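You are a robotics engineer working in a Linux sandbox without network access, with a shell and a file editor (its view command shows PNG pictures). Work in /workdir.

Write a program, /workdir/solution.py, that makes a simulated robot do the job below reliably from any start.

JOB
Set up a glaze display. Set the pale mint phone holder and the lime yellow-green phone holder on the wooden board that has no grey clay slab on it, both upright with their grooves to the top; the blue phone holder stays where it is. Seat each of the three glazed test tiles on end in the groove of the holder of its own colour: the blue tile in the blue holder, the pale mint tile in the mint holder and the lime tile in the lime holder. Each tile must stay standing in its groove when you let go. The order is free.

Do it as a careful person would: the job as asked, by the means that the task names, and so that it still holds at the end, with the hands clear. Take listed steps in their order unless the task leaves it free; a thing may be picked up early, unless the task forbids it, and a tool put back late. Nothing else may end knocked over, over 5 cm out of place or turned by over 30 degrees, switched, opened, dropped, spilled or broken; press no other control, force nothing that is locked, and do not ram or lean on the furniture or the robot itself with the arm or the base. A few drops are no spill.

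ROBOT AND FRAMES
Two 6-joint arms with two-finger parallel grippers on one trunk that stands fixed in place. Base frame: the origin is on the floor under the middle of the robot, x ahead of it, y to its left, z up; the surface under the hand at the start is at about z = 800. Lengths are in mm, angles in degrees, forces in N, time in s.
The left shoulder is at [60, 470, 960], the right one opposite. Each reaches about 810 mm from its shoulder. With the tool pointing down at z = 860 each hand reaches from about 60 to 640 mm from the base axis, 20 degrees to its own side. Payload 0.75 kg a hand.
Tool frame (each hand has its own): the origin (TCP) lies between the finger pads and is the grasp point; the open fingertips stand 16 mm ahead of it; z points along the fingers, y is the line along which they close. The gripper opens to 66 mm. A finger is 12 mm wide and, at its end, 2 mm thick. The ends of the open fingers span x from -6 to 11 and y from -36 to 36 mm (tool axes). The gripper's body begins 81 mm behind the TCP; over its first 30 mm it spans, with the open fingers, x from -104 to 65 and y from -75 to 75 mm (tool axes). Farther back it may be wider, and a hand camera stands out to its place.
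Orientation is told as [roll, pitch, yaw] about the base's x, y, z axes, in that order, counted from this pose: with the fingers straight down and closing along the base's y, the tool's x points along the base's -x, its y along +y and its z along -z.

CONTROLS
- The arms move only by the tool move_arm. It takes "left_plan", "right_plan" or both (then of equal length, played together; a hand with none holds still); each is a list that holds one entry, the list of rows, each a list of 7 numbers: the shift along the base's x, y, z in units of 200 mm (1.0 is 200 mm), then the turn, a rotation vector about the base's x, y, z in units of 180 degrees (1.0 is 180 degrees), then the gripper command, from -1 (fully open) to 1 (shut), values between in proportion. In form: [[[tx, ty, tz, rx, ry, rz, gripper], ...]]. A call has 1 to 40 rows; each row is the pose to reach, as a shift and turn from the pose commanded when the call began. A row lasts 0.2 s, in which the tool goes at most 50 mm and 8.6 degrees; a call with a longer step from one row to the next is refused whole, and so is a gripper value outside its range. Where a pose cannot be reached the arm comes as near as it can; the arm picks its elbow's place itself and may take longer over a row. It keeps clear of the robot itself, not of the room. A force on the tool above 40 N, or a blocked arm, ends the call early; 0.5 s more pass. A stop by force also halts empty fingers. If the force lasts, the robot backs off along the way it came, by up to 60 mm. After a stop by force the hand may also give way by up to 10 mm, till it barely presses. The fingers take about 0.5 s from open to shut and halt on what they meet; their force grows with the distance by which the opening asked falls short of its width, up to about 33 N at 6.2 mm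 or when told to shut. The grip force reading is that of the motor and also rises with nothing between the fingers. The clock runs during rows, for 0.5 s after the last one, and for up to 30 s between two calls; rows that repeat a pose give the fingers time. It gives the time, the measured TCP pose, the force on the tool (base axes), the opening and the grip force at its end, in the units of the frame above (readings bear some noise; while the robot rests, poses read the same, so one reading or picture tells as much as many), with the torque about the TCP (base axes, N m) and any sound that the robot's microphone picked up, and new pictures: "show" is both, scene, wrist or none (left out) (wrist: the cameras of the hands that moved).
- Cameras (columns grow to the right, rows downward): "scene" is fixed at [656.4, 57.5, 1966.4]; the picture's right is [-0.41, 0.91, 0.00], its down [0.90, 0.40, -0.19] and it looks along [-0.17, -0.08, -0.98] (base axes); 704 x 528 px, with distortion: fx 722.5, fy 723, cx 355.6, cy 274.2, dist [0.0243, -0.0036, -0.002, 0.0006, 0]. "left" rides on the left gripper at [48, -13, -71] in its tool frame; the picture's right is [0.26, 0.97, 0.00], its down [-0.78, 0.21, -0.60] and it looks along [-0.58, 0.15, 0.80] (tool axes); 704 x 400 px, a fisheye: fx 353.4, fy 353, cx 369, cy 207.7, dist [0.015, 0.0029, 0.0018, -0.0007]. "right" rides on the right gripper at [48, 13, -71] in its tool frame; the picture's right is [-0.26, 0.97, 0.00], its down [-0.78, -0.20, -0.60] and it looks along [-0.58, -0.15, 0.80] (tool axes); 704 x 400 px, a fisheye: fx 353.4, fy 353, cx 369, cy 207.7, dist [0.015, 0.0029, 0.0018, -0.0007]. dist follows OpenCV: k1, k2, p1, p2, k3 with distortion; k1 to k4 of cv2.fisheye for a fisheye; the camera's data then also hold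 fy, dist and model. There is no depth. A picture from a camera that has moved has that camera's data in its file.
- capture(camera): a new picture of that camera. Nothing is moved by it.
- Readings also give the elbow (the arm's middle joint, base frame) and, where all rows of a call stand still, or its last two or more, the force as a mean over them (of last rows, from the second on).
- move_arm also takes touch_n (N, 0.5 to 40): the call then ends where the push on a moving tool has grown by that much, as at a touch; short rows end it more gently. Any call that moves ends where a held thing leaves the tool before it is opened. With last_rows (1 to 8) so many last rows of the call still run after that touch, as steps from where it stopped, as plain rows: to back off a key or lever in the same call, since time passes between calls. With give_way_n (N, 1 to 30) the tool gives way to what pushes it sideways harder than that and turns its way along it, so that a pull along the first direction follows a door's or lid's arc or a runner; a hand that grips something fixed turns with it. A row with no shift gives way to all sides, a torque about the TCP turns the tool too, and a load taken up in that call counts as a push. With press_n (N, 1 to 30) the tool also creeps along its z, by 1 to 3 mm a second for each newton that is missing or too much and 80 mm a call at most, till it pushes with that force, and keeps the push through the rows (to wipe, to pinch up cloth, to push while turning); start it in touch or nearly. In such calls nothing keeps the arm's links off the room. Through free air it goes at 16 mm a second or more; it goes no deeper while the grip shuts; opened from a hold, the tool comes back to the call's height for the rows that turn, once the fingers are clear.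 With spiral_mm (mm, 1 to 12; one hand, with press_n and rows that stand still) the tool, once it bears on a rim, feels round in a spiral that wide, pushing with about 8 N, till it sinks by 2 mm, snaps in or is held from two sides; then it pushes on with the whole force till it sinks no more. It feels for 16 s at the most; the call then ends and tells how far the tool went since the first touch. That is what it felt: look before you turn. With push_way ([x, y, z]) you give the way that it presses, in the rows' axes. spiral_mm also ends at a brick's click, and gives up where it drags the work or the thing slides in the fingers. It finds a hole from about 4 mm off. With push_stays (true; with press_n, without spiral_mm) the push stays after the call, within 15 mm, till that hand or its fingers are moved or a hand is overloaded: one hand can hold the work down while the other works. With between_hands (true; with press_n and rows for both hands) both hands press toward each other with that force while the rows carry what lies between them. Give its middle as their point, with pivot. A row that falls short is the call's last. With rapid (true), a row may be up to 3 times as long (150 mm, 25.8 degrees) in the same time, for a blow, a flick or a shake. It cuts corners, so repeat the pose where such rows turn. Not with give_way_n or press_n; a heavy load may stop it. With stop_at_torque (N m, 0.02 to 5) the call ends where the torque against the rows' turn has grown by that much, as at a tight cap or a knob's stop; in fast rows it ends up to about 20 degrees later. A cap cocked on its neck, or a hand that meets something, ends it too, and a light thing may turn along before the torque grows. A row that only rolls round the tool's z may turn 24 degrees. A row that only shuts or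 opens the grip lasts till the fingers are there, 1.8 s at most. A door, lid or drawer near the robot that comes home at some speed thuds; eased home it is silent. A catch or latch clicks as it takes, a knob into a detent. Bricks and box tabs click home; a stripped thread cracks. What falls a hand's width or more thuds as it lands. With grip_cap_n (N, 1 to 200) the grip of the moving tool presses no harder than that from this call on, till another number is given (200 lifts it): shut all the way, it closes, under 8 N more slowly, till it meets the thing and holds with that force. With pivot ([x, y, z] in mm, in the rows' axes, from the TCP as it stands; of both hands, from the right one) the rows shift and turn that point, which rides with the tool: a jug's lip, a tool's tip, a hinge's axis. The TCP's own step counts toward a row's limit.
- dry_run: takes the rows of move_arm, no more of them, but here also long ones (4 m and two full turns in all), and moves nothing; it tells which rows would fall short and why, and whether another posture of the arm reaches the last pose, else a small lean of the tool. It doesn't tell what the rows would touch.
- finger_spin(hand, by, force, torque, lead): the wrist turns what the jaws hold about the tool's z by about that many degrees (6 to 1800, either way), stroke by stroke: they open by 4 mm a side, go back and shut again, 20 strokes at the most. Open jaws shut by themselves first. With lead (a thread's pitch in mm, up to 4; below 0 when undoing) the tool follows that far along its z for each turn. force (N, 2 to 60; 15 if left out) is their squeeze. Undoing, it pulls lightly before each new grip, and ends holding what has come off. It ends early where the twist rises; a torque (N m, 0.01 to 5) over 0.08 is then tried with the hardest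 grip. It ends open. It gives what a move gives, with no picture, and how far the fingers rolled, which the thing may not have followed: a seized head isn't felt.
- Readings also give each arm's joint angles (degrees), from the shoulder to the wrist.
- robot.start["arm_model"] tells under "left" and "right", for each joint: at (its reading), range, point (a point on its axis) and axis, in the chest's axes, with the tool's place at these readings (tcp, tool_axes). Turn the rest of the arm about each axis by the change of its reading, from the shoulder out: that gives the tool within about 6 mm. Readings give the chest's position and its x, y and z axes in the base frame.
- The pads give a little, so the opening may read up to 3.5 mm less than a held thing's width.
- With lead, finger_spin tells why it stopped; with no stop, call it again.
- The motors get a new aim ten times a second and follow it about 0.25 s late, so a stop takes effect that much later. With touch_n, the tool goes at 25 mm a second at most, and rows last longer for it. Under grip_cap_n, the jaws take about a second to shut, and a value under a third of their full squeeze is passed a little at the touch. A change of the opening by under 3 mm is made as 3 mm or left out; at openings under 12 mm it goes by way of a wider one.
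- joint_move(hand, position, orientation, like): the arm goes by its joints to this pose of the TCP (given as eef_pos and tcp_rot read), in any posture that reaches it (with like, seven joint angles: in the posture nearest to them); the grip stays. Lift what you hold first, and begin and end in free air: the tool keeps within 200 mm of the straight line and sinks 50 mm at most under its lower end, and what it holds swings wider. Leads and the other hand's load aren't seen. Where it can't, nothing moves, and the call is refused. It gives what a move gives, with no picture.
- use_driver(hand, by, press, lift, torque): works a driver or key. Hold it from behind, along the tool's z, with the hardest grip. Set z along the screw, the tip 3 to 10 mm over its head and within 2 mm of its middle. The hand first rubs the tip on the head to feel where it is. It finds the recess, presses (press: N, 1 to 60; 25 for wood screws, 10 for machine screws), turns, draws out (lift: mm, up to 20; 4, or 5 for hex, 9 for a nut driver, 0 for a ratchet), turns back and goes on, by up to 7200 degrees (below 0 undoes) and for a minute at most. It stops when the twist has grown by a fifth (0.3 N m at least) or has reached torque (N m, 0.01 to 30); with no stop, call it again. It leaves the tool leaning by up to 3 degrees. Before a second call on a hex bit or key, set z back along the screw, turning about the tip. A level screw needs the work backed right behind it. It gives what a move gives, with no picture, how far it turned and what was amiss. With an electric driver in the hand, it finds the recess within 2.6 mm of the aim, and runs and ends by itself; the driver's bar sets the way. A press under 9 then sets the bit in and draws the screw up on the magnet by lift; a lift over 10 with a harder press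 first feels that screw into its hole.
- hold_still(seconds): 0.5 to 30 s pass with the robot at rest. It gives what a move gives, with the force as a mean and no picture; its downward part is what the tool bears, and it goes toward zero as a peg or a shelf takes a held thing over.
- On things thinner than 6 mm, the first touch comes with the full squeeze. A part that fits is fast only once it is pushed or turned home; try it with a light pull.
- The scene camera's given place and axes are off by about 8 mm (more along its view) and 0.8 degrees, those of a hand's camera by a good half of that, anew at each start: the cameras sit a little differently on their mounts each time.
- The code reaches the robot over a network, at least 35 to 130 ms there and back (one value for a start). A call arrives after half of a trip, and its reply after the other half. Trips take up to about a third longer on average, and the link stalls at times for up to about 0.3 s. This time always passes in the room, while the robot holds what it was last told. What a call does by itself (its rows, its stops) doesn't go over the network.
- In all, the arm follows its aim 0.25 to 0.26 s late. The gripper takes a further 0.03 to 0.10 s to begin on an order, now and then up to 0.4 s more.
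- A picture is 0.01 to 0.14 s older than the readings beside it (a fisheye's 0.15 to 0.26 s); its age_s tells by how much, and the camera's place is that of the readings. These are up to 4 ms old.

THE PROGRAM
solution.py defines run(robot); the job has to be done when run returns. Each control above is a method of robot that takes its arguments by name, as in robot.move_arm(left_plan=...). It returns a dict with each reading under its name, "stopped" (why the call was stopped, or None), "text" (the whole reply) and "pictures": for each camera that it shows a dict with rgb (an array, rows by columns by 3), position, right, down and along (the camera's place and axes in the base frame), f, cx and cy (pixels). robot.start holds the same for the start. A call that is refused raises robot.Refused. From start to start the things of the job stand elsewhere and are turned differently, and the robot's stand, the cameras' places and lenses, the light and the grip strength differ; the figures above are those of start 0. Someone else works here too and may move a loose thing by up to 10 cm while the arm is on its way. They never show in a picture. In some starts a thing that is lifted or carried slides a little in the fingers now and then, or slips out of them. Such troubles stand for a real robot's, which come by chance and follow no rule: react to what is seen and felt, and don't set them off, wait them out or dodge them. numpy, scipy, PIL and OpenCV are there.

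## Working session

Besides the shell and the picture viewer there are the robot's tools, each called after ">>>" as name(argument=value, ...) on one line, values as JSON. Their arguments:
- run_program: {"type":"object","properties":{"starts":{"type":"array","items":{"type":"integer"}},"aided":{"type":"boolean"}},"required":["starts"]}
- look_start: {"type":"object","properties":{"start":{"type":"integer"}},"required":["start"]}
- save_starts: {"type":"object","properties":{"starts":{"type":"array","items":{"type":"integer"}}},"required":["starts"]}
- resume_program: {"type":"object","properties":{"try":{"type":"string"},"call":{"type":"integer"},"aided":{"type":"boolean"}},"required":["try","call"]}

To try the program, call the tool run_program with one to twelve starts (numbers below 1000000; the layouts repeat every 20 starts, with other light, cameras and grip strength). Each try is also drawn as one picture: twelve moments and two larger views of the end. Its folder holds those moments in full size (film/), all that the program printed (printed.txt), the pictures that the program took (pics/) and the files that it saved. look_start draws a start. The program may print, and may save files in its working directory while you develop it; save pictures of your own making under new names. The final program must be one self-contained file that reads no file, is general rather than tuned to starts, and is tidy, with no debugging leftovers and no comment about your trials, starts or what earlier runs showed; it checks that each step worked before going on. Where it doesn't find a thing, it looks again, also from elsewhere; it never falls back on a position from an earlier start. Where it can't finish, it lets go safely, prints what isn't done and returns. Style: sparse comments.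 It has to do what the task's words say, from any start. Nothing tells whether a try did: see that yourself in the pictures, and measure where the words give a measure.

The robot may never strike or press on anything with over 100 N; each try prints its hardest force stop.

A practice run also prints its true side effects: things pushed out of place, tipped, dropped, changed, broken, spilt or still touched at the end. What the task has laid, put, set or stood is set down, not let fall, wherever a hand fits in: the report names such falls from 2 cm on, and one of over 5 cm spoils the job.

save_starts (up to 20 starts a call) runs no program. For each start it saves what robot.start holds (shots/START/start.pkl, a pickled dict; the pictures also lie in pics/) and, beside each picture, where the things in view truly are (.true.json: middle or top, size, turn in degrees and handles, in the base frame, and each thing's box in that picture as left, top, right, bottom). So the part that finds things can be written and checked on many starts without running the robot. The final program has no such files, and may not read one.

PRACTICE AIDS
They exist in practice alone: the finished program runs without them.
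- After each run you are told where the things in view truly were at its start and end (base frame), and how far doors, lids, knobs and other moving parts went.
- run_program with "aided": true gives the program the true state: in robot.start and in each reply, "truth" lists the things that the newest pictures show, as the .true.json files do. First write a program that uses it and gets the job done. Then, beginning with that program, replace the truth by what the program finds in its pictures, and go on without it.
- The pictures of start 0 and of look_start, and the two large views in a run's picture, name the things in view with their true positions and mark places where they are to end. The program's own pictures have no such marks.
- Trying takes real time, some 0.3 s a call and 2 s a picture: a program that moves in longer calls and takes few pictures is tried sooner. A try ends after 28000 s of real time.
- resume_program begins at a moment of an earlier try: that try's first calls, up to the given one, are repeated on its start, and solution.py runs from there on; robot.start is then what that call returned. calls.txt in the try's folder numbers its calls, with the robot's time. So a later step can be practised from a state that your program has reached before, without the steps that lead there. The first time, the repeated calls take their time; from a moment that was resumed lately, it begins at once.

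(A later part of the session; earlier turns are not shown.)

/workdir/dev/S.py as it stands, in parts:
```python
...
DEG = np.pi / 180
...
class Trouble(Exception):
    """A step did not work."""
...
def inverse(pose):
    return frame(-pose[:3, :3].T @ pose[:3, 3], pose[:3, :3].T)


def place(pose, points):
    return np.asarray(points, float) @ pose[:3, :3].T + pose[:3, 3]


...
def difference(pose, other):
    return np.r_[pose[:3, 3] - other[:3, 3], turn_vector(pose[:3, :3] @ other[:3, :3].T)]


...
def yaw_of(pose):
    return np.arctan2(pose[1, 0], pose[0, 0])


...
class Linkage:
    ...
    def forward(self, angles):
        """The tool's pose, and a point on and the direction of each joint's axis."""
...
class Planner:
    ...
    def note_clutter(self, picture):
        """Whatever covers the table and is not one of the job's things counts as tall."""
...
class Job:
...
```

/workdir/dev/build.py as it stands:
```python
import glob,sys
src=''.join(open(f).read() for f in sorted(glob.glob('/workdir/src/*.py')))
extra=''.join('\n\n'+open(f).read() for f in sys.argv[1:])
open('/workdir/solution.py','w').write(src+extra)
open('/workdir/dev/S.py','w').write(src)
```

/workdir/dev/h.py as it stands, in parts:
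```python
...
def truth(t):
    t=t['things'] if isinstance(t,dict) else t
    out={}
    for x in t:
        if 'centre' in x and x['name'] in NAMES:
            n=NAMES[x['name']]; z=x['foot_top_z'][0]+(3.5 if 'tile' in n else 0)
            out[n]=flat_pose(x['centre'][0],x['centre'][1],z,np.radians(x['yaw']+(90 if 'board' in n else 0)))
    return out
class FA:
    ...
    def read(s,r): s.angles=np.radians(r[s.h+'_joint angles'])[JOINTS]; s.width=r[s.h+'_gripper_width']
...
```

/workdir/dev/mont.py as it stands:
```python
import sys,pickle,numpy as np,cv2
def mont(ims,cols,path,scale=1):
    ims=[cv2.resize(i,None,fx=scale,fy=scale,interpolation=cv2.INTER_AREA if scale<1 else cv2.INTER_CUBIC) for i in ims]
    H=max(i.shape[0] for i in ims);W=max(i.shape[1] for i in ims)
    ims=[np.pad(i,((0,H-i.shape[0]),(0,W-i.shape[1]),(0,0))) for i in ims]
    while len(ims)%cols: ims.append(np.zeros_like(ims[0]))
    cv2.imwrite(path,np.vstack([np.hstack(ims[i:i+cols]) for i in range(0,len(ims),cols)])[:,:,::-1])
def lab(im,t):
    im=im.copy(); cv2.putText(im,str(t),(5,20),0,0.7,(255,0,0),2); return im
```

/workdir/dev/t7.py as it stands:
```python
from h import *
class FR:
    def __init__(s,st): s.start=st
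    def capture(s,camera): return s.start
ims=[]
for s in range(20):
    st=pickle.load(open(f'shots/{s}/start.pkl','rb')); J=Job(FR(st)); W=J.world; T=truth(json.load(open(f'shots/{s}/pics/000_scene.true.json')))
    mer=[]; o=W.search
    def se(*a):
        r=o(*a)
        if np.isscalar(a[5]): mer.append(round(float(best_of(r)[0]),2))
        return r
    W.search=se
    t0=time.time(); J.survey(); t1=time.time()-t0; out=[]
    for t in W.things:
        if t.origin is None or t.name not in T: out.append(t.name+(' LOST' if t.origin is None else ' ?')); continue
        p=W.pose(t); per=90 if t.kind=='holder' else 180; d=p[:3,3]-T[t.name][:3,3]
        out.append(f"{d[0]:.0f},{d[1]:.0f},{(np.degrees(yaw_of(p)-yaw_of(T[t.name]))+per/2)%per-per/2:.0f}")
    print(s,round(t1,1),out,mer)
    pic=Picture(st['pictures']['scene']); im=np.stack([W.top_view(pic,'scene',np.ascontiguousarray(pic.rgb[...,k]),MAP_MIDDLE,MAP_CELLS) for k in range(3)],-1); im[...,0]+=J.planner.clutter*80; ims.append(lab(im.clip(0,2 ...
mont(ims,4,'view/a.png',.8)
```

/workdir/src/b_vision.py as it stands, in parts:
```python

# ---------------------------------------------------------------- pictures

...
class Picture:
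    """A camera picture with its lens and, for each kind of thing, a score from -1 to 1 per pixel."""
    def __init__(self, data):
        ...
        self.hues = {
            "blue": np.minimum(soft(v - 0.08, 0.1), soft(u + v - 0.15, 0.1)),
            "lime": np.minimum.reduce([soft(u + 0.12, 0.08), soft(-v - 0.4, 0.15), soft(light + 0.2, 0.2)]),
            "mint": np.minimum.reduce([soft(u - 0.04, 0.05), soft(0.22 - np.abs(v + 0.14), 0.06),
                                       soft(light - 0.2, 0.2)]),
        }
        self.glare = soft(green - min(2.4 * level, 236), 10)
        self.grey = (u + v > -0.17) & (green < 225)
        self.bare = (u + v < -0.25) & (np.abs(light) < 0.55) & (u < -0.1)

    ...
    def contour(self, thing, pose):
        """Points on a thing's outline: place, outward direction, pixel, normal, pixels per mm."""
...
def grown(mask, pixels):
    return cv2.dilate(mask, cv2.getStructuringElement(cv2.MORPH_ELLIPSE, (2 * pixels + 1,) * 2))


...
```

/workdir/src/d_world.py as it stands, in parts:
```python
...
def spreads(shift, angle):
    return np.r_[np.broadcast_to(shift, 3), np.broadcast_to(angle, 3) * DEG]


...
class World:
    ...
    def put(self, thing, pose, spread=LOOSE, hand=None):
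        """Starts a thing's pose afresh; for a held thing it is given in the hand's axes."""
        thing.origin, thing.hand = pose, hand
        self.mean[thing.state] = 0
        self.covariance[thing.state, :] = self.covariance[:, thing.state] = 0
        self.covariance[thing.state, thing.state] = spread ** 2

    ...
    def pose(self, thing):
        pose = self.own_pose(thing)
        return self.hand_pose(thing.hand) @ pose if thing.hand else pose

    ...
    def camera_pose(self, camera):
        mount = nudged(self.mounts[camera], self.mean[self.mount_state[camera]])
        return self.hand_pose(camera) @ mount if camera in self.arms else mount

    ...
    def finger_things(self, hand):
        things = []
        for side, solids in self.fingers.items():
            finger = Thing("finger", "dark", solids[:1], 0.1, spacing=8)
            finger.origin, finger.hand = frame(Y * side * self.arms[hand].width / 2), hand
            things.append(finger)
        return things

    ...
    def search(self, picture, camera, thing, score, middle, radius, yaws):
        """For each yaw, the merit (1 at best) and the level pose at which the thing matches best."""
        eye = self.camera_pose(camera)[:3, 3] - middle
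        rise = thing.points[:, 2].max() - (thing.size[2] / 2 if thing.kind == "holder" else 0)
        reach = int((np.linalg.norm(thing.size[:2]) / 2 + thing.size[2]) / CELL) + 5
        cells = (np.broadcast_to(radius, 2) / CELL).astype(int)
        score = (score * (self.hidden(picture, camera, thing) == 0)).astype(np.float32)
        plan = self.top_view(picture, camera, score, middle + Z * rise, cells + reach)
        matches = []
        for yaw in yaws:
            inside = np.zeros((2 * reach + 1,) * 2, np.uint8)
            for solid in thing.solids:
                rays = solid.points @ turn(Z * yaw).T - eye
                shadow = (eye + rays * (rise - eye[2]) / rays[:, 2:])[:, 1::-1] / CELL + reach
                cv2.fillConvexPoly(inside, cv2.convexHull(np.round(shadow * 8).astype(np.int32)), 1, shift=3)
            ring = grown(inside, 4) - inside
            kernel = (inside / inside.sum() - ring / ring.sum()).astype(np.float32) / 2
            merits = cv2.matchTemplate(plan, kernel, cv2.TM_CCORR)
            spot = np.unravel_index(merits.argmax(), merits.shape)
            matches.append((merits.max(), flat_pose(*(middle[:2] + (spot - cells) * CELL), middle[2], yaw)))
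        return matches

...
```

View /workdir/view/a.png

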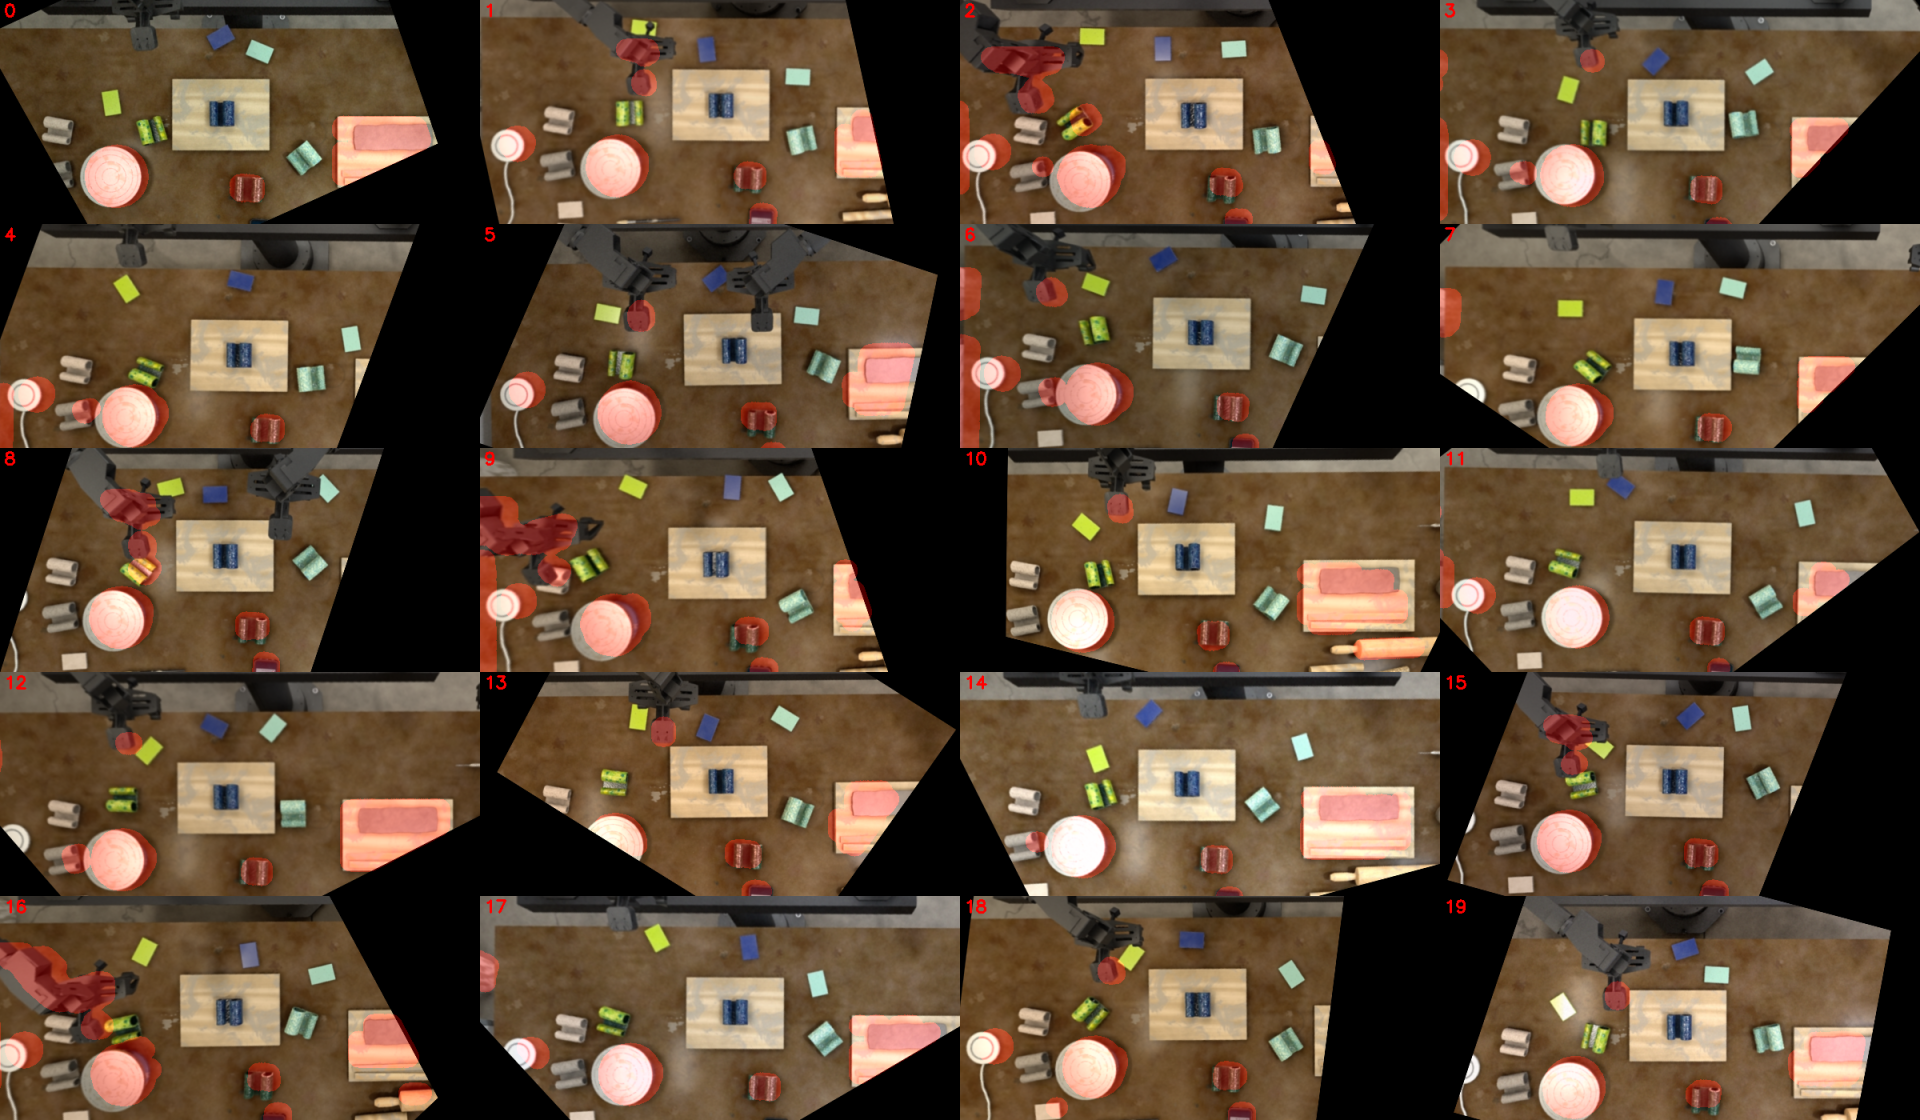

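```bash
cd /workdir; python - <<'E'
p='src/d_world.py'; s=open(p).read()
s=s.replace('''middle + Z * rise, cells + reach)
''','''middle + Z * rise, cells + reach)
        if camera not in self.arms:
            # From afar, a groove or a gleam would cut a thing in two.
            plan = -grown(-grown(plan, 5), 5)
''')
open(p,'w').write(s)
p='src/b_vision.py'; s=open(p).read()
s=s.replace("self.bare = (u + v < -0.25) & (np.abs(light) < 0.55) & (u < -0.1)","self.bare = (u + v < -0.36) & (light < 0.6) & (u < -0.12)")
open(p,'w').write(s)
E
cat > dev/wrap.py <<'E'
import pickle, time, traceback
np.set_printoptions(suppress=True,linewidth=220,precision=1)
_N={'ware board':'wood board','blue phone holder':'blue holder','lime green phone holder':'lime holder','mint phone holder':'mint holder','blue test tile':'blue tile','lime test tile':'lime tile','mint test tile':'mint tile'}
class _R:
    def __init__(s,r): s.r=r; s.start=r.start; s.Refused=r.Refused; s.n=0; s.truth=r.start.get('truth'); s.last=r.start; s.log=[]
    def __getattr__(s,k):
        def f(**kw):
            s.n+=1; o=getattr(s.r,k)(**kw); s.log.append((k,kw,o))
            if o.get('truth'): s.truth=o['truth']
            if k!='capture': s.last=o
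            if o.get('stopped'): print('   !!',s.n,o['stopped'])
            return o
        return f
def _wrap(cls,name,after=None,before=None):
    o=getattr(cls,name)
    def f(s,*a,**k):
        if before: before(s,*a,**k)
        r=o(s,*a,**k)
        if after: after(s,r,*a,**k)
        return r
    setattr(cls,name,f)
_run=run
def run(robot):
    R=_R(robot); snaps=[]
    def fit(J,r,pic,cam,*a):
        W=J.world; im=pic.data['rgb'].copy(); v=inverse(W.camera_pose(cam))
        for t in list(r)+(W.finger_things(cam) if cam in J.arms else []):
            for u in pic.contour(t,v@W.pose(t))[2]: cv2.circle(im,(int(round(u[0]*8)),int(round(u[1]*8))),6,(255,0,0),-1,cv2.LINE_AA,3)
        cv2.putText(im,f'{R.n} {cam}',(5,20),0,.7,(255,255,0),2); cv2.imwrite(f'o{R.n:03d}.jpg',im[:,:,::-1])
        print(f'  [{R.n}] fit {cam}',' '.join(f'{t.colour[0]}{t.kind[0]}:{x:.2f}' for t,x in r.items() if x>0),'wob',W.mean[W.wobble[cam]]*[1,1,1,57,57,57] if cam in J.arms else '')
        T={_N[x['name']]:x for x in R.truth or [] if 'centre' in x and x['name'] in _N}
        for t in r:
            if t.hand or t in J.seated or (t.kind!='board' and r[t]>0 and cam!='scene' and np.linalg.norm(place(v,W.pose(t)[:3,3]))<220):
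                p=W.pose(t); c=place(p,(t.points.max(0)+t.points.min(0))/2); x=T.get(t.name)
                print('      ',t.name,'H' if t.hand else '',c,'yaw %.1f tilt %.1f'%(yaw_of(p)/DEG,np.degrees(np.arccos(p[2,2]))),'z0 %.1f'%place(p,t.points)[:,2].min(),(f"| err {c-x['centre']} yaw {x['yaw']} tilt {x['tilt']} z0 {x['foot_top_z'][0]}" if x else ''),('own '+str(W.mean[t.state]*[1,1,1,57,57,57]) if t.hand else ''))
    def snap(J,r,cam):
        W=J.world; snaps.append(dict(n=R.n,cam=cam,mean=W.mean.copy(),cov=W.covariance.copy(),things=[(t.origin,t.hand) for t in W.things],arms={h:(a.angles,a.width) for h,a in J.arms.items()},seen=dict(W.seen_at),seated=[t.name for t in J.seated]))
    def follow(A,r,path,free=True):
        d=difference(A.linkage.forward(A.angles)[0],A.linkage.forward(path[-1])[0])
        print(f'  [{R.n}] {A.hand[0]} t={R.last["time"]} n={len(path)}','' if free else 'PRESS','miss',d[:3],d[3:]/DEG,'q',np.round(A.angles/DEG),'F',R.last[A.hand+'_ft_force'],'w',A.width)
    _wrap(Job,'fit',fit); _wrap(Job,'picture',snap); _wrap(Arm,'follow',follow)
    _wrap(Arm,'grip',lambda A,r,o:print(f'  [{R.n}] grip',o,A.width,R.last[A.hand+'_grasp_force']))
    _wrap(World,'choose',lambda W,r,p,c,t,*a:print('   choose',t.name,np.round(r,2)))
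    _wrap(Planner,'plan',lambda P,r,t,*a:print('   plan',t.name,r.hand,'cost %.2f'%r.cost,'tool z',(P.world.pose(t)@r.grip)[:3,2].round(2).tolist(),'goal',r.goal[:3,3]))
    for n in('set_holder','seat_tile','calibrate','survey','recover'):
        if hasattr(Job,n): _wrap(Job,n,before=lambda J,*a,n=n:print('==',n,*[getattr(x,'name',x) for x in a],'call',R.n))
    _wrap(Job,'calibrate',lambda J,r,h:print('   mount',J.world.mean[J.world.mount_state[h]]*[1,1,1,57,57,57]))
    oi=Trouble.__init__
    def ti(s,*a): print('   TROUBLE',*a); oi(s,*a)
    Trouble.__init__=ti
    t0=time.process_time()
    try: _run(R)
    except Exception: traceback.print_exc(file=__import__('sys').stdout)
    print('cpu %.0f calls %d'%(time.process_time()-t0,R.n))
    pickle.dump((robot.start,R.log,snaps),open('log.pkl','wb'))
E
python dev/build.py dev/wrap.py; python dev/t7.py
cat > dev/t8.py <<'E'
from h import *
class FR:
    def __init__(s,st): s.start=st
    def capture(s,camera): return s.start
for s in range(20):
    st=pickle.load(open(f'shots/{s}/start.pkl','rb')); J=Job(FR(st)); W=J.world; T=truth(json.load(open(f'shots/{s}/pics/000_scene.true.json')))
    for t in W.things: W.put(t,T[t.name],spreads((1,1,.1),(.1,.1,1)))
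    pic=Picture(st['pictures']['scene']); J.fit(pic,'scene',25); J.planner.note_clutter(pic); J.planner.clutter[:int(580/2.5)]=0
    out=[]; t0=time.time()
    for t in [W.holders['mint'],W.holders['lime'],*W.tiles.values()]:
        try:
            p=J.planner.plan(t); g=W.pose(t)@p.grip; out.append(f"{p.hand[0]} {p.cost:.1f} t{np.degrees(np.arccos(-g[2,2])):.0f}{'L' if g[2,0]<0 else 'H'}"+(f" {np.round(p.goal[:2,3]-W.pose(W.board)[:2,3])} {yaw_of(p.goal)/DEG:.0f}" if t.kind=='holder' else '')); W.put(t,p.goal)
        except Trouble as e: out.append('NONE')
    print(s,round(time.time()-t0,1),' | '.join(out))
E
python dev/t8.py
```

```text
0 0.4 ['9,-10,-0', '8,-11,0', '8,-14,-0', '9,-8,-0', '6,-10,0', '8,-12,-0', '7,-9,0'] [0.94, 0.85, 0.86, 0.92, 0.89, 0.93, 0.92]
1 0.4 ['-24,5,-0', '-23,4,1', '-24,-0,0', '-20,4,1', '-25,5,-1', '-26,4,-1', '-22,5,-1'] [0.88, 0.79, 0.82, 0.89, 0.83, 0.84, 0.92]
2 0.3 ['3,-15,0', '5,-16,1', '6,-23,-3', '4,-15,0', '3,-16,0', '3,-20,0', '3,-17,-0'] [0.93, 0.82, 0.72, 0.9, 0.73, 0.86, 0.91]
3 0.3 ['10,-10,-0', '9,-11,-0', '5,-10,2', '8,-12,-2', '10,-10,-0', '8,-11,-1', '11,-10,-0'] [0.86, 0.78, 0.86, 0.88, 0.82, 0.89, 0.9]
4 0.3 ['11,0,-1', '10,-1,-0', '10,-4,-1', '13,-2,-1', '11,2,-1', '7,1,-1', '15,0,-1'] [0.89, 0.82, 0.8, 0.92, 0.86, 0.9, 0.91]
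5 0.3 ['-12,-12,1', '-11,-11,1', '-1,-13,-3', '-14,-11,-2', '-11,-14,1', '-6,-17,1', '-14,-12,1'] [0.9, 0.83, 0.81, 0.89, 0.86, 0.89, 0.91]
6 0.3 ['-8,9,-1', '-8,8,-1', '-10,1,0', '-5,8,-0', '-10,10,-0', '-12,6,-1', '-5,9,-0'] [0.88, 0.85, 0.79, 0.94, 0.86, 0.89, 0.92]
7 0.3 ['8,11,-1', '7,10,-1', '8,8,-1', '13,9,-1', '6,12,-1', '4,10,-1', '8,12,-1'] [0.84, 0.81, 0.8, 0.85, 0.84, 0.92, 0.92]
8 0.3 ['-14,5,-0', '-13,4,0', '-14,-2,-0', '-13,6,0', '-15,4,-1', '-16,2,1', '-15,6,0'] [0.86, 0.84, 0.75, 0.92, 0.9, 0.87, 0.79]
9 0.3 ['6,-5,0', '7,-6,1', '9,-13,-4', '3,-5,-1', '6,-8,1', '7,-9,-0', '6,-7,0'] [0.94, 0.79, 0.78, 0.89, 0.83, 0.88, 0.92]
10 0.3 ['-1,7,0', '-0,6,0', '1,4,-0', '-4,11,0', '-4,7,-1', '0,7,0', '-5,9,1'] [0.96, 0.85, 0.84, 0.86, 0.81, 0.92, 0.9]
11 0.3 ['-6,7,-1', '-7,6,-1', '-13,4,-1', '-2,5,-1', '-12,9,-1', '-13,8,-1', '-1,11,-1'] [0.94, 0.83, 0.83, 0.9, 0.8, 0.91, 0.91]
12 0.3 ['-5,9,0', '-6,8,1', '-5,3,-1', '-6,8,-0', '-7,7,-0', '-6,7,-1', '-7,8,0'] [0.83, 0.79, 0.75, 0.91, 0.84, 0.88, 0.9]
13 0.3 ['-7,-5,1', '-8,-5,1', '-5,-10,-0', '-11,-4,0', '-9,-7,1', '-7,-9,0', '-11,-6,1'] [0.93, 0.85, 0.88, 0.9, 0.88, 0.86, 0.9]
14 0.3 ['5,10,-0', '4,9,0', '4,5,1', '4,10,-0', '5,9,1', '5,9,1', '4,11,-0'] [0.9, 0.77, 0.81, 0.87, 0.79, 0.87, 0.85]
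15 0.3 ['-9,-15,-1', '-9,-16,-1', '-14,-22,-2', '-3,-15,-2', '-9,-12,-1', '-16,-17,-1', '-5,-11,-2'] [0.85, 0.86, 0.82, 0.92, 0.89, 0.69, 0.91]
16 0.3 ['3,-30,1', '4,-26,1', '9,-39,2', '1,-22,0', '1,-29,0', '3,-38,1', '-0,-23,0'] [0.81, 0.83, 0.76, 0.89, 0.74, 0.91, 0.92]
17 0.4 ['16,-1,-0', '16,-2,-0', '13,-10,-1', '17,-1,-0', '15,-1,-0', '13,-3,0', '17,0,-0'] [0.89, 0.82, 0.84, 0.92, 0.84, 0.87, 0.9]
18 0.3 ['-12,-5,0', '-11,-5,1', '-10,-7,-0', '-12,-4,1', '-13,-8,1', '-12,-10,0', '-14,-5,1'] [0.86, 0.85, 0.86, 0.91, 0.88, 0.88, 0.92]
19 0.4 ['2,-7,-0', '2,-7,-0', '6,-9,1', '3,-7,1', '2,-7,1', '110,-169,-42', '2,-7,-0'] [0.91, 0.81, 0.8, 0.86, 0.89, 0.45, 0.63, 0.9]
0 0.6 l 3.9 t29H [-56.  97.] -180 | r 2.1 t0L [-56. -97.] 0 | r 0.7 t42L | r 7.8 t26H | l 0.6 t42L
1 0.7 l 3.0 t28H [-56.  97.] -0 | r 2.6 t0L [-56. -97.] -0 | r 1.0 t42L | r 1.4 t34L | l 0.6 t42L
2 0.9 l 2.6 t14H [-56.  97.] -180 | r 3.4 t28H [-56. -97.] 0 | r 1.1 t34L | r 1.2 t34L | l 1.0 t42L
3 0.8 l 1.9 t14H [-56.  97.] -0 | r 2.5 t14H [-56. -97.] -0 | r 1.4 t34L | r 0.9 t42L | l 1.8 t42L
4 0.7 l 2.6 t28H [-56.  97.] -0 | r 5.2 t14H [-56. -97.] 180 | l 1.9 t34L | r 3.8 t34H | l 1.3 t42L
5 0.7 l 5.4 t14L [-56.  97.] 180 | r 3.5 t28H [-56. -97.] -0 | NONE | r 0.7 t42L | l 0.7 t42L
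6 0.8 l 2.6 t0L [-56.  97.] -0 | r 2.9 t0H [-56. -97.] -0 | r 0.9 t42L | r 1.0 t42L | l 0.6 t42L
7 0.8 l 2.4 t16H [-56.  97.] 180 | r 4.0 t29L [-56. -97.] 180 | r 2.0 t42L | r 0.6 t42L | l 0.6 t42L
8 0.9 l 2.8 t28H [-56.  97.] -180 | r 3.0 t16L [-56. -97.] -180 | r 1.3 t42L | r 0.7 t42L | l 0.7 t42L
9 0.7 l 3.2 t28H [-56.  97.] -0 | r 3.4 t14H [-56. -97.] -0 | l 2.9 t34L | r 3.4 t26L | l 0.7 t34L
10 0.6 l 5.2 t20L [-56.  97.] 180 | r 2.5 t0L [-56. -97.] -0 | r 0.9 t34L | r 1.2 t42L | l 1.1 t42L
11 0.8 l 3.3 t14H [-56.  97.] -0 | r 3.5 t16H [-56. -97.] 180 | r 5.5 t34H | r 0.8 t42L | l 1.6 t34L
12 0.7 l 2.8 t16H [-56.  97.] -0 | r 2.9 t14H [-56. -97.] 180 | NONE | r 0.7 t42L | l 2.7 t42L
13 0.8 l 2.9 t14L [-56.  97.] -0 | r 2.6 t14H [-56. -97.] -0 | l 1.1 t42L | r 1.0 t34L | l 0.6 t42L
14 0.7 l 2.7 t14L [-56.  97.] -0 | r 2.3 t0H [-56. -97.] -0 | r 0.7 t42L | r 4.4 t34H | l 0.8 t42L
15 0.9 l 2.3 t14H [-56.  97.] -0 | r 2.3 t14H [-56. -97.] -0 | r 1.5 t34L | r 2.0 t42L | l 0.9 t34L
16 0.8 l 2.2 t14L [-56.  97.] -0 | r 2.8 t14H [-56. -97.] -0 | l 1.0 t42L | r 0.7 t34L | l 0.7 t42L
17 0.8 l 2.7 t14H [-56.  97.] -0 | r 3.3 t14H [-56. -97.] -0 | l 5.7 t26H | r 2.3 t34L | l 0.9 t42L
18 0.8 l 3.5 t28H [-56.  97.] -0 | r 2.8 t14H [-56. -97.] -0 | l 1.4 t42L | r 0.6 t34L | l 0.6 t42L
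19 0.7 l 3.0 t28H [-56.  97.] 180 | r 2.5 t28H [-56. -97.] -0 | r 1.9 t34L | r 1.9 t42L | l 0.7 t42L
```

>>> run_program(starts=[1], aided=true)

```text
start 1: the program ran to its end; ended at 60 s after 27 calls; force stops 0; side effects: none; picture: runs/005_start1/film.png
truly, at the start (base frame, mm): mint phone holder middle [606.0, 252.0, 820.0], turned 103.0 degrees; ware board top [500.0, 0.0, 812.0], turned -90.0 degrees; lime green phone holder middle [525.0, -280.0, 820.0], turned 92.0 degrees; blue test tile middle [328.0, -46.0, 803.0], turned 7.0 degrees; blue phone holder groove top [500.0, 0.0, 817.0], turned -90.0 degrees; mint test tile middle [411.0, 238.0, 803.0], turned -92.0 degrees; mint phone holder groove top [604.0, 260.0, 806.0], turned 103.0 degrees; lime test tile middle [265.0, -241.0, 803.0], turned 83.0 degrees; lime green phone holder groove top [525.0, -273.0, 805.0], turned 92.0 degrees; needle tool middle [400.0, 784.0, 805.0], turned -90.0 degrees; blue phone holder middle [500.0, 5.0, 830.0], turned -90.0 degrees; ware board middle [500.0, 0.0, 806.0], turned -90.0 degrees; clay lump middle [587.0, 798.0, 821.0]; clay slab middle [570.0, 530.0, 815.0]; slab board middle [615.0, 530.0, 806.0], turned -90.0 degrees
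truly, at the end (base frame, mm): mint phone holder middle [605.0, 255.0, 820.0], turned 101.0 degrees; ware board top [500.0, 0.0, 812.0], turned -90.0 degrees; lime green phone holder middle [525.0, -280.0, 820.0], turned 92.0 degrees; blue test tile middle [328.0, -46.0, 803.0], turned 7.0 degrees; blue phone holder groove top [500.0, 0.0, 817.0], turned -90.0 degrees; mint test tile middle [411.0, 238.0, 803.0], turned -92.0 degrees; mint phone holder groove top [604.0, 263.0, 806.0], turned 101.0 degrees; lime test tile middle [265.0, -241.0, 803.0], turned 83.0 degrees; lime green phone holder groove top [525.0, -273.0, 805.0], turned 92.0 degrees; dark green phone holder middle [729.0, 86.0, 817.0], turned -93.0 degrees; blue phone holder middle [500.0, 5.0, 830.0], turned -90.0 degrees; ware board middle [500.0, 0.0, 806.0], turned -90.0 degrees; slab board middle [615.0, 530.0, 806.0], turned -90.0 degrees; slab guide stick middle [680.0, 522.0, 815.0], turned -90.0 degrees; clay slab middle [570.0, 530.0, 815.0]; slab guide stick middle [708.0, 530.0, 815.0], turned -91.0 degrees
truly, parts that move: banding wheel turns from 0 (shut) to 360 (open) degrees: 0 at the start, 0 to 0 on the way, 0 at the end
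-0.1  0.1] q [  27.   43.   62.   -9.   61. -135.] F [-4.7, 3.3, -2.1] w 55.0
  [20] l t=48.9 n=1  miss [ 0.3 -0.1  1.7] [ 0.  -0.1  0.1] q [  27.   44.   61.   -9.   61. -135.] F [-9.8, 5.4, -2.3] w 55.0
  [21] l t=50.9 n=3  miss [ 0.2 -0.9 -2.6] [ 0.  -0.  -0.1] q [  27.   48.   61.   -9.   58. -135.] F [16.1, -9.5, -0.6] w 55.0
  [22] l t=52.5 n=1  miss [-2.5  0.4 -4.3] [ 0.2  0.4 -0.1] q [  27.   48.   61.   -9.   58. -135.] F [-8.4, 4.8, -3.9] w 55.0
  [23] l t=54.1 n=1  miss [2.7 1.  2. ] [-0.1 -0.4  0.2] q [  27.   48.   60.   -9.   58. -135.] F [11.0, -5.7, -1.7] w 55.0
  [24] l t=55.7 n=1  miss [-0.8  1.2 -0.5] [-0.1  0.3 -0.1] q [  27.   48.   61.   -9.   58. -135.] F [-6.9, 2.9, -3.5] w 55.0
  [25] fit left mh:0.86 wob [ 2.8  1.3  0.4 -0.1  0.   0.2]
       mint holder  [591.5 255.5 820. ] yaw 103.0 tilt 0.2 z0 799.8 | err [-14.5   3.5  -0. ] yaw 103.0 tilt 0 z0 800.0 
  [26] grip 0 40.6 32.6
   !! 27 stopped in row 6 (left hand): the held thing left the tool; the commanded pose is now the measured one
   TROUBLE the left arm stopped: stopped in row 6 (left hand): the held thing left the tool; the commanded pose is now the measured one
Traceback (most recent call last):
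  File "solution.py", line 1222, in run
    try: _run(R)
         ~~~~^^^
  File "solution.py", line 1168, in run
    Job(robot).work()
    ~~~~~~~~~~~~~~~^^
  File "solution.py", line 1160, in work
    self.set_holder(world.holders[colour])
    ~~~~~~~~~~~~~~~^^^^^^^^^^^^^^^^^^^^^^^
  File "solution.py", line 1188, in f
    r=o(s,*a,**k)
  File "solution.py", line 1118, in set_holder
    world, plan = self.world, self.take(holder)
                              ~~~~~~~~~^^^^^^^^
  File "solution.py", line 1105, in take
    self.slide(hand, shifted(world.hand_pose(hand), Z * 25))
    ~~~~~~~~~~^^^^^^^^^^^^^^^^^^^^^^^^^^^^^^^^^^^^^^^^^^^^^^
  File "solution.py", line 953, in slide
    self.arms[hand].follow(path, free)
    ~~~~~~~~~~~~~~~~~~~~~~^^^^^^^^^^^^
  File "solution.py", line 1188, in f
    r=o(s,*a,**k)
  File "solution.py", line 433, in follow
    self.play(poses + [poses[-1]] * 3 + ([self.aim(path[-1], 0)] if free else []))
    ~~~~~~~~~^^^^^^^^^^^^^^^^^^^^^^^^^^^^^^^^^^^^^^^^^^^^^^^^^^^^^^^^^^^^^^^^^^^^^
  File "solution.py", line 424, in play
    raise Trouble(f"the {self.hand} arm stopped: {reply['stopped']}")
<run_path>.Trouble: the left arm stopped: stopped in row 6 (left hand): the held thing left the tool; the commanded pose is now the measured one
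cpu 3 calls 27
```

```bash
cd /workdir; head -52 runs/005_start1/printed.txt | cut -c1-200; ls runs/005_start1; cat > dev/ov.py <<'E'
import sys,glob,cv2; sys.path.insert(0,'dev')
from mont import mont
run=sorted(glob.glob(f'runs/{int(sys.argv[1]):03d}_*'))[0]; a,b=(int(sys.argv[2]),int(sys.argv[3])) if len(sys.argv)>3 else (0,999)
fs=[f for f in sorted(glob.glob(run+'/o*.jpg')) if a<=int(f[-7:-4])<=b]
ims=[cv2.imread(f)[:,:,::-1] for f in fs]; ims=[cv2.resize(i,(533,400)) if i.shape[0]>400 else i for i in ims]
n=len(ims); mont(ims,1 if n==1 else 2 if n<=4 else 3 if n<=12 else 4,'view/a.png',float(sys.argv[4]) if len(sys.argv)>4 else 1 if n<=4 else .75 if n<=12 else .55)
E
python dev/ov.py 5
```

```text
== survey call 2
  [3] fit scene wb:1.00 bh:0.91 lh:0.66 mh:0.93 bt:1.00 lt:1.00 mt:1.00 wob 
== calibrate right call 3
  [6] r t=14.8 n=39  miss [ 1.1 -0.1  0.3] [ 0.2 -0.2  0.3] q [  59.   43.   58.  -35.   63. -109.] F [1.3, 1.1, -0.8] w 65.9
   choose blue holder [0.8 0. ]
  [7] fit right wb:1.00 bh:0.79 lh:1.00 mh:0.33 bt:0.98 wob [-1.5  0.2 -0.  -0.  -0.1 -0.2]
       blue holder  [480.9   9.1 829.9] yaw -90.0 tilt 0.0 z0 811.9 | err [-19.1   4.1  -0.1] yaw -90.0 tilt 0 z0 812.0 
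   mount [-2.9  3.8  1.5  0.1  0.   0.1]
== calibrate left call 7
  [10] r t=26.0 n=39  miss [-0.6  0.8 -0.5] [ 0.1  0.1 -0.1] q [-35. -12. 113.   0.  79.   0.] F [-0.7, 0.3, -1.2] w 65.9
  [13] l t=36.6 n=39  miss [ 0.5 -0.8  0.7] [-0.2 -0.  -0. ] q [  59.   42.   61.  -35.   62. -109.] F [9.5, -15.3, 2.4] w 65.9
   choose blue holder [1.  0.2]
  [14] fit left wb:0.92 bh:0.98 lh:0.69 bt:0.81 wob [-0.9  0.   0.3  0.2  0.   0.4]
       blue holder  [479.9   8.3 829.9] yaw -89.8 tilt 0.0 z0 811.8 | err [-20.1   3.3  -0.1] yaw -90.0 tilt 0 z0 812.0 
   mount [-0.7  0.9  0.7  0.   0.3 -0.5]
== set_holder mint holder call 14
   plan mint holder left cost 2.88 tool z [0.24, 0.06, -0.97] goal [423.1 101.2 812. ]
  [15] l t=42.0 n=15  miss [-1.1  0.4 -5. ] [0.2 0.6 0.1] q [  23.   37.   66.   -8.   63. -139.] F [12.7, -6.1, -0.4] w 65.9
   choose mint holder [1.  0.3]
  [16] fit left mh:0.98 mt:0.77 wob [ 2.4  1.2  1.   0.1 -0.   0.1]
       mint holder  [591.9 255.7 820. ] yaw 102.6 tilt 0.0 z0 800.0 | err [-14.1   3.7  -0. ] yaw 103.0 tilt 0 z0 800.0 
   plan mint holder left cost 3.02 tool z [0.24, 0.05, -0.97] goal [421.9 100.5 812. ]
  [17] l t=45.4 n=6  miss [-0.2 -0.5  2.8] [-0.1 -0.3 -0. ] q [  27.   43.   62.   -9.   60. -135.] F [6.7, -3.3, 0.7] w 55.0
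  [18] fit left mh:0.94 mt:0.90 wob [ 2.5  1.1  0.6  0.  -0.1  0.2]
       mint holder  [592.2 255.7 820. ] yaw 102.6 tilt 0.1 z0 799.9 | err [-13.8   3.7  -0. ] yaw 103.0 tilt 0 z0 800.0 
  [19] l t=47.3 n=1  miss [-1.   0.3  1.9] [-0.1 -0.1  0.1] q [  27.   43.   62.   -9.   61. -135.] F [-4.7, 3.3, -2.1] w 55.0
  [20] l t=48.9 n=1  miss [ 0.3 -0.1  1.7] [ 0.  -0.1  0.1] q [  27.   44.   61.   -9.   61. -135.] F [-9.8, 5.4, -2.3] w 55.0
  [21] l t=50.9 n=3  miss [ 0.2 -0.9 -2.6] [ 0.  -0.  -0.1] q [  27.   48.   61.   -9.   58. -135.] F [16.1, -9.5, -0.6] w 55.0
  [22] l t=52.5 n=1  miss [-2.5  0.4 -4.3] [ 0.2  0.4 -0.1] q [  27.   48.   61.   -9.   58. -135.] F [-8.4, 4.8, -3.9] w 55.0
  [23] l t=54.1 n=1  miss [2.7 1.  2. ] [-0.1 -0.4  0.2] q [  27.   48.   60.   -9.   58. -135.] F [11.0, -5.7, -1.7] w 55.0
  [24] l t=55.7 n=1  miss [-0.8  1.2 -0.5] [-0.1  0.3 -0.1] q [  27.   48.   61.   -9.   58. -135.] F [-6.9, 2.9, -3.5] w 55.0
  [25] fit left mh:0.86 wob [ 2.8  1.3  0.4 -0.1  0.   0.2]
       mint holder  [591.5 255.5 820. ] yaw 103.0 tilt 0.2 z0 799.8 | err [-14.5   3.5  -0. ] yaw 103.0 tilt 0 z0 800.0 
  [26] grip 0 40.6 32.6
   !! 27 stopped in row 6 (left hand): the held thing left the tool; the commanded pose is now the measured one
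   TROUBLE the left arm stopped: stopped in row 6 (left hand): the held thing left the tool; the commanded pose is now the measured one
Traceback (most recent call last):
  File "solution.py", line 1222, in run
    try: _run(R)
         ~~~~^^^
  File "solution.py", line 1168, in run
    Job(robot).work()
    ~~~~~~~~~~~~~~~^^
  File "solution.py", line 1160, in work
    self.set_holder(world.holders[colour])
    ~~~~~~~~~~~~~~~^^^^^^^^^^^^^^^^^^^^^^^
  File "solution.py", line 1188, in f
    r=o(s,*a,**k)
  File "solution.py", line 1118, in set_holder
    world, plan = self.world, self.take(holder)
                              ~~~~~~~~~^^^^^^^^
  File "solution.py", line 1105, in take
calls.txt
film
film.png
log.pkl
o003.jpg
o007.jpg
o014.jpg
o016.jpg
o018.jpg
o025.jpg
pics
printed.txt
solution.py
```

View /workdir/view/a.png

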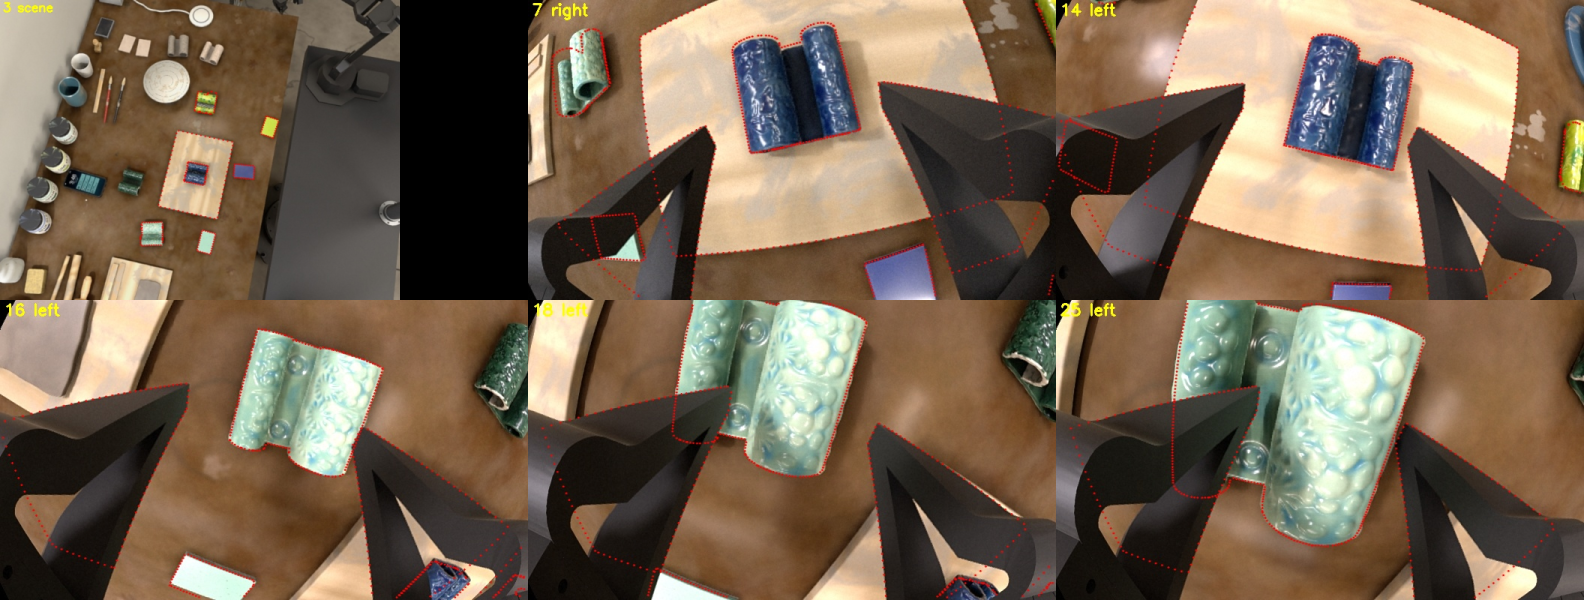

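```bash
cd /workdir; ls runs/005_start1/film; tail -5 runs/005_start1/calls.txt | cut -c1-300; python - <<'E'
import pickle
st,L,sn=pickle.load(open('runs/005_start1/log.pkl','rb'))
for k,kw,o in L[-2:]:
    print(kw); print(o['text'][:700]); print([t for t in o.get('truth',[]) if 'mint phone' in t['name']])
E
```

```text
00_0s.png
01_4s.png
02_13s.png
03_20s.png
04_26s.png
05_35s.png
06_35s.png
07_42s.png
08_47s.png
09_53s.png
10_60s.png
11_60s.png
23 54.1 s move_arm
24 55.7 s move_arm
25 55.8 s capture
26 57.4 s move_arm
27 59.6 s move_arm
{'left_plan': [[[0.0, 0.0, 0.0, 0.0, 0.0, 0.0, 1.0], [0.0, 0.0, 0.0, 0.0, 0.0, 0.0, 1.0], [0.0, 0.0, 0.0, 0.0, 0.0, 0.0, 1.0]]]}
time: 57.4
left_eef_pos: [602.3, 227.1, 831.2]
left_tcp_rot: [3.0, 15.6, -165.5]
left_ft_force: [-14.3, 8.1, 0.0]
left_mean force: [-6.66, 3.6, -0.72]
left_wrist_torque: [-0.15, -0.27, -0.05]
left_gripper_width: 40.6
left_grasp_force: 32.6
left_joint angles: [26.8, 47.6, 0.0, 60.9, -9.4, 57.9, -135.1]
left_elbow: [294.0, 352.0, 1118.1]
right_eef_pos: [297.3, -636.2, 1011.7]
right_tcp_rot: [0.1, -0.1, -35.3]
right_ft_force: [-0.2, 0.6, -0.1]
right_mean force: [-0.96, 0.67, -1.0]
right_wrist_torque: [-0.07, -0.08, 0.0]
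right_gripper_width: 65.9
right_grasp_force: 0.0
right_joint angles: [-35.0, -12.2, 0.0, 112.7, 0.1, 79.5, 0.2]
right_elbow: [55.8, -467.2, 1266.2]
left joints allow a turn abou
[{'name': 'mint phone holder', 'centre': [605.0, 254.0, 820.0], 'size': [82.0, 74.0, 40.0], 'yaw': 103.0, 'tilt': 0, 'foot_top_z': [800.0, 841.0]}, {'name': 'mint phone holder groove', 'top': [604.0, 262.0, 807.0], 'size': [16.0, 90.0], 'yaw': 103.0}]
{'left_plan': [[[0.0046749717308244955, 0.00023867139740247012, 0.11420663215807281, -0.0023287898325658365, -0.004935453419224097, -0.0009370975406490066, 1.0], [0.002606461499659645, 0.0015214588841917021, 0.1557003957563802, -0.0022888130159590555, -0.004957782642921593, -0.0009744241080122371, 1.0], [0.0005737439725959348, 0.002820348409527753, 0.1972100593042694, -0.0022491597354978186, -0.004981029029137771, -0.0010110741772503661, 1.0], [0.0005737439725959348, 0.002820348409527753, 0.1972100593042694, -0.0022491597354978203, -0.004981029029137772, -0.001011074177250363, 1.0], [0.0005737439725959348, 0.002820348409527753, 0.1972100593042694, -0.0022491597354978203, -0.004981029029137772, -0.001011074177250363, 1.0], [0.0005737439725959348, 0.002820348409527753, 0.1972100593042694, -0.0022491597354978203, -0.004981029029137772, -0.001011074177250363, 1.0], [-0.00723974547395585, 0.008330291039902704, 0.12407936108335547, 0.0010685422957691518, 0.0012720099499476222, 8.208224852599546e-05, 1.0]]]}
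time: 59.6
left_eef_pos: [602.3, 227.4, 859.4]
left_tcp_rot: [3.1, 15.8, -165.8]
left_ft_force: [10.4, -4.8, 2.3]
left_wrist_torque: [0.1, 0.34, 0.04]
left_gripper_width: 0.0
left_grasp_force: 25.4
left_joint angles: [26.8, 45.4, 0.0, 59.5, -9.1, 61.3, -136.2]
left_elbow: [288.0, 354.9, 1128.0]
right_eef_pos: [297.3, -636.2, 1011.7]
right_tcp_rot: [0.1, -0.1, -35.3]
right_ft_force: [-0.8, 1.1, -0.2]
right_wrist_torque: [-0.08, -0.07, -0.03]
right_gripper_width: 65.9
right_grasp_force: 0.0
right_joint angles: [-35.0, -12.2, 0.0, 112.7, 0.1, 79.5, 0.1]
right_elbow: [55.8, -467.2, 1266.2]
left joints allow a turn about the tool's z of: [40.0, -310.0]
chest position: [-0.0, 0.0, 960.0]
chest axe
[{'name': 'mint phone holder', 'centre': [605.0, 255.0, 820.0], 'size': [82.0, 74.0, 40.0], 'yaw': 101.0, 'tilt': 0, 'foot_top_z': [800.0, 840.0]}, {'name': 'mint phone holder groove', 'top': [604.0, 263.0, 806.0], 'size': [16.0, 90.0], 'yaw': 101.0}]
```

View /workdir/runs/005_start1/film.png

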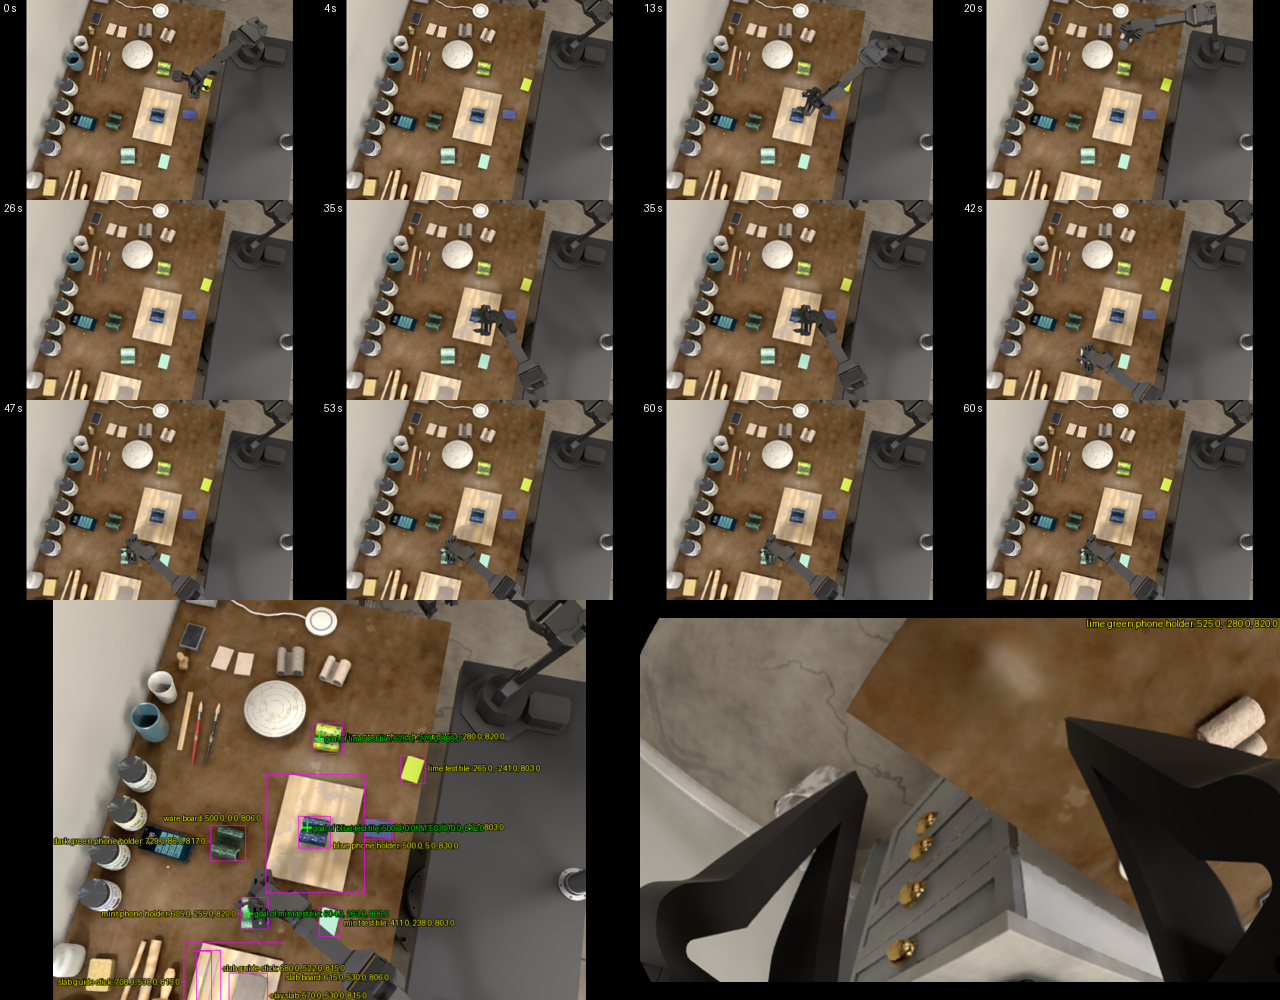

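```bash
cd /workdir; cat > dev/x1.py <<'E'
def run(robot):
    h='left'
    def mv(d,g,n=2,show=None,**k):
        r=robot.move_arm(**{h+'_plan':[[[d[0]/200,d[1]/200,d[2]/200,0,0,0,g]]*n]},**({'show':show} if show else {}),**k)
        t=[(x['centre'],x['yaw'],x['tilt'],x['foot_top_z']) for x in r.get('truth',[]) if x['name']=='mint phone holder']
        print(r['time'],r[h+'_eef_pos'],r[h+'_gripper_width'],r[h+'_grasp_force'],r['stopped'],t); return r
    mv((0,0,0),1,3,'wrist')
    mv((3,-2,13),1,3,'wrist')
    for i in range(7): mv((0,0,4),1,2,'wrist')
E
python dev/build.py dev/x1.py
```

```text
(no output)
```

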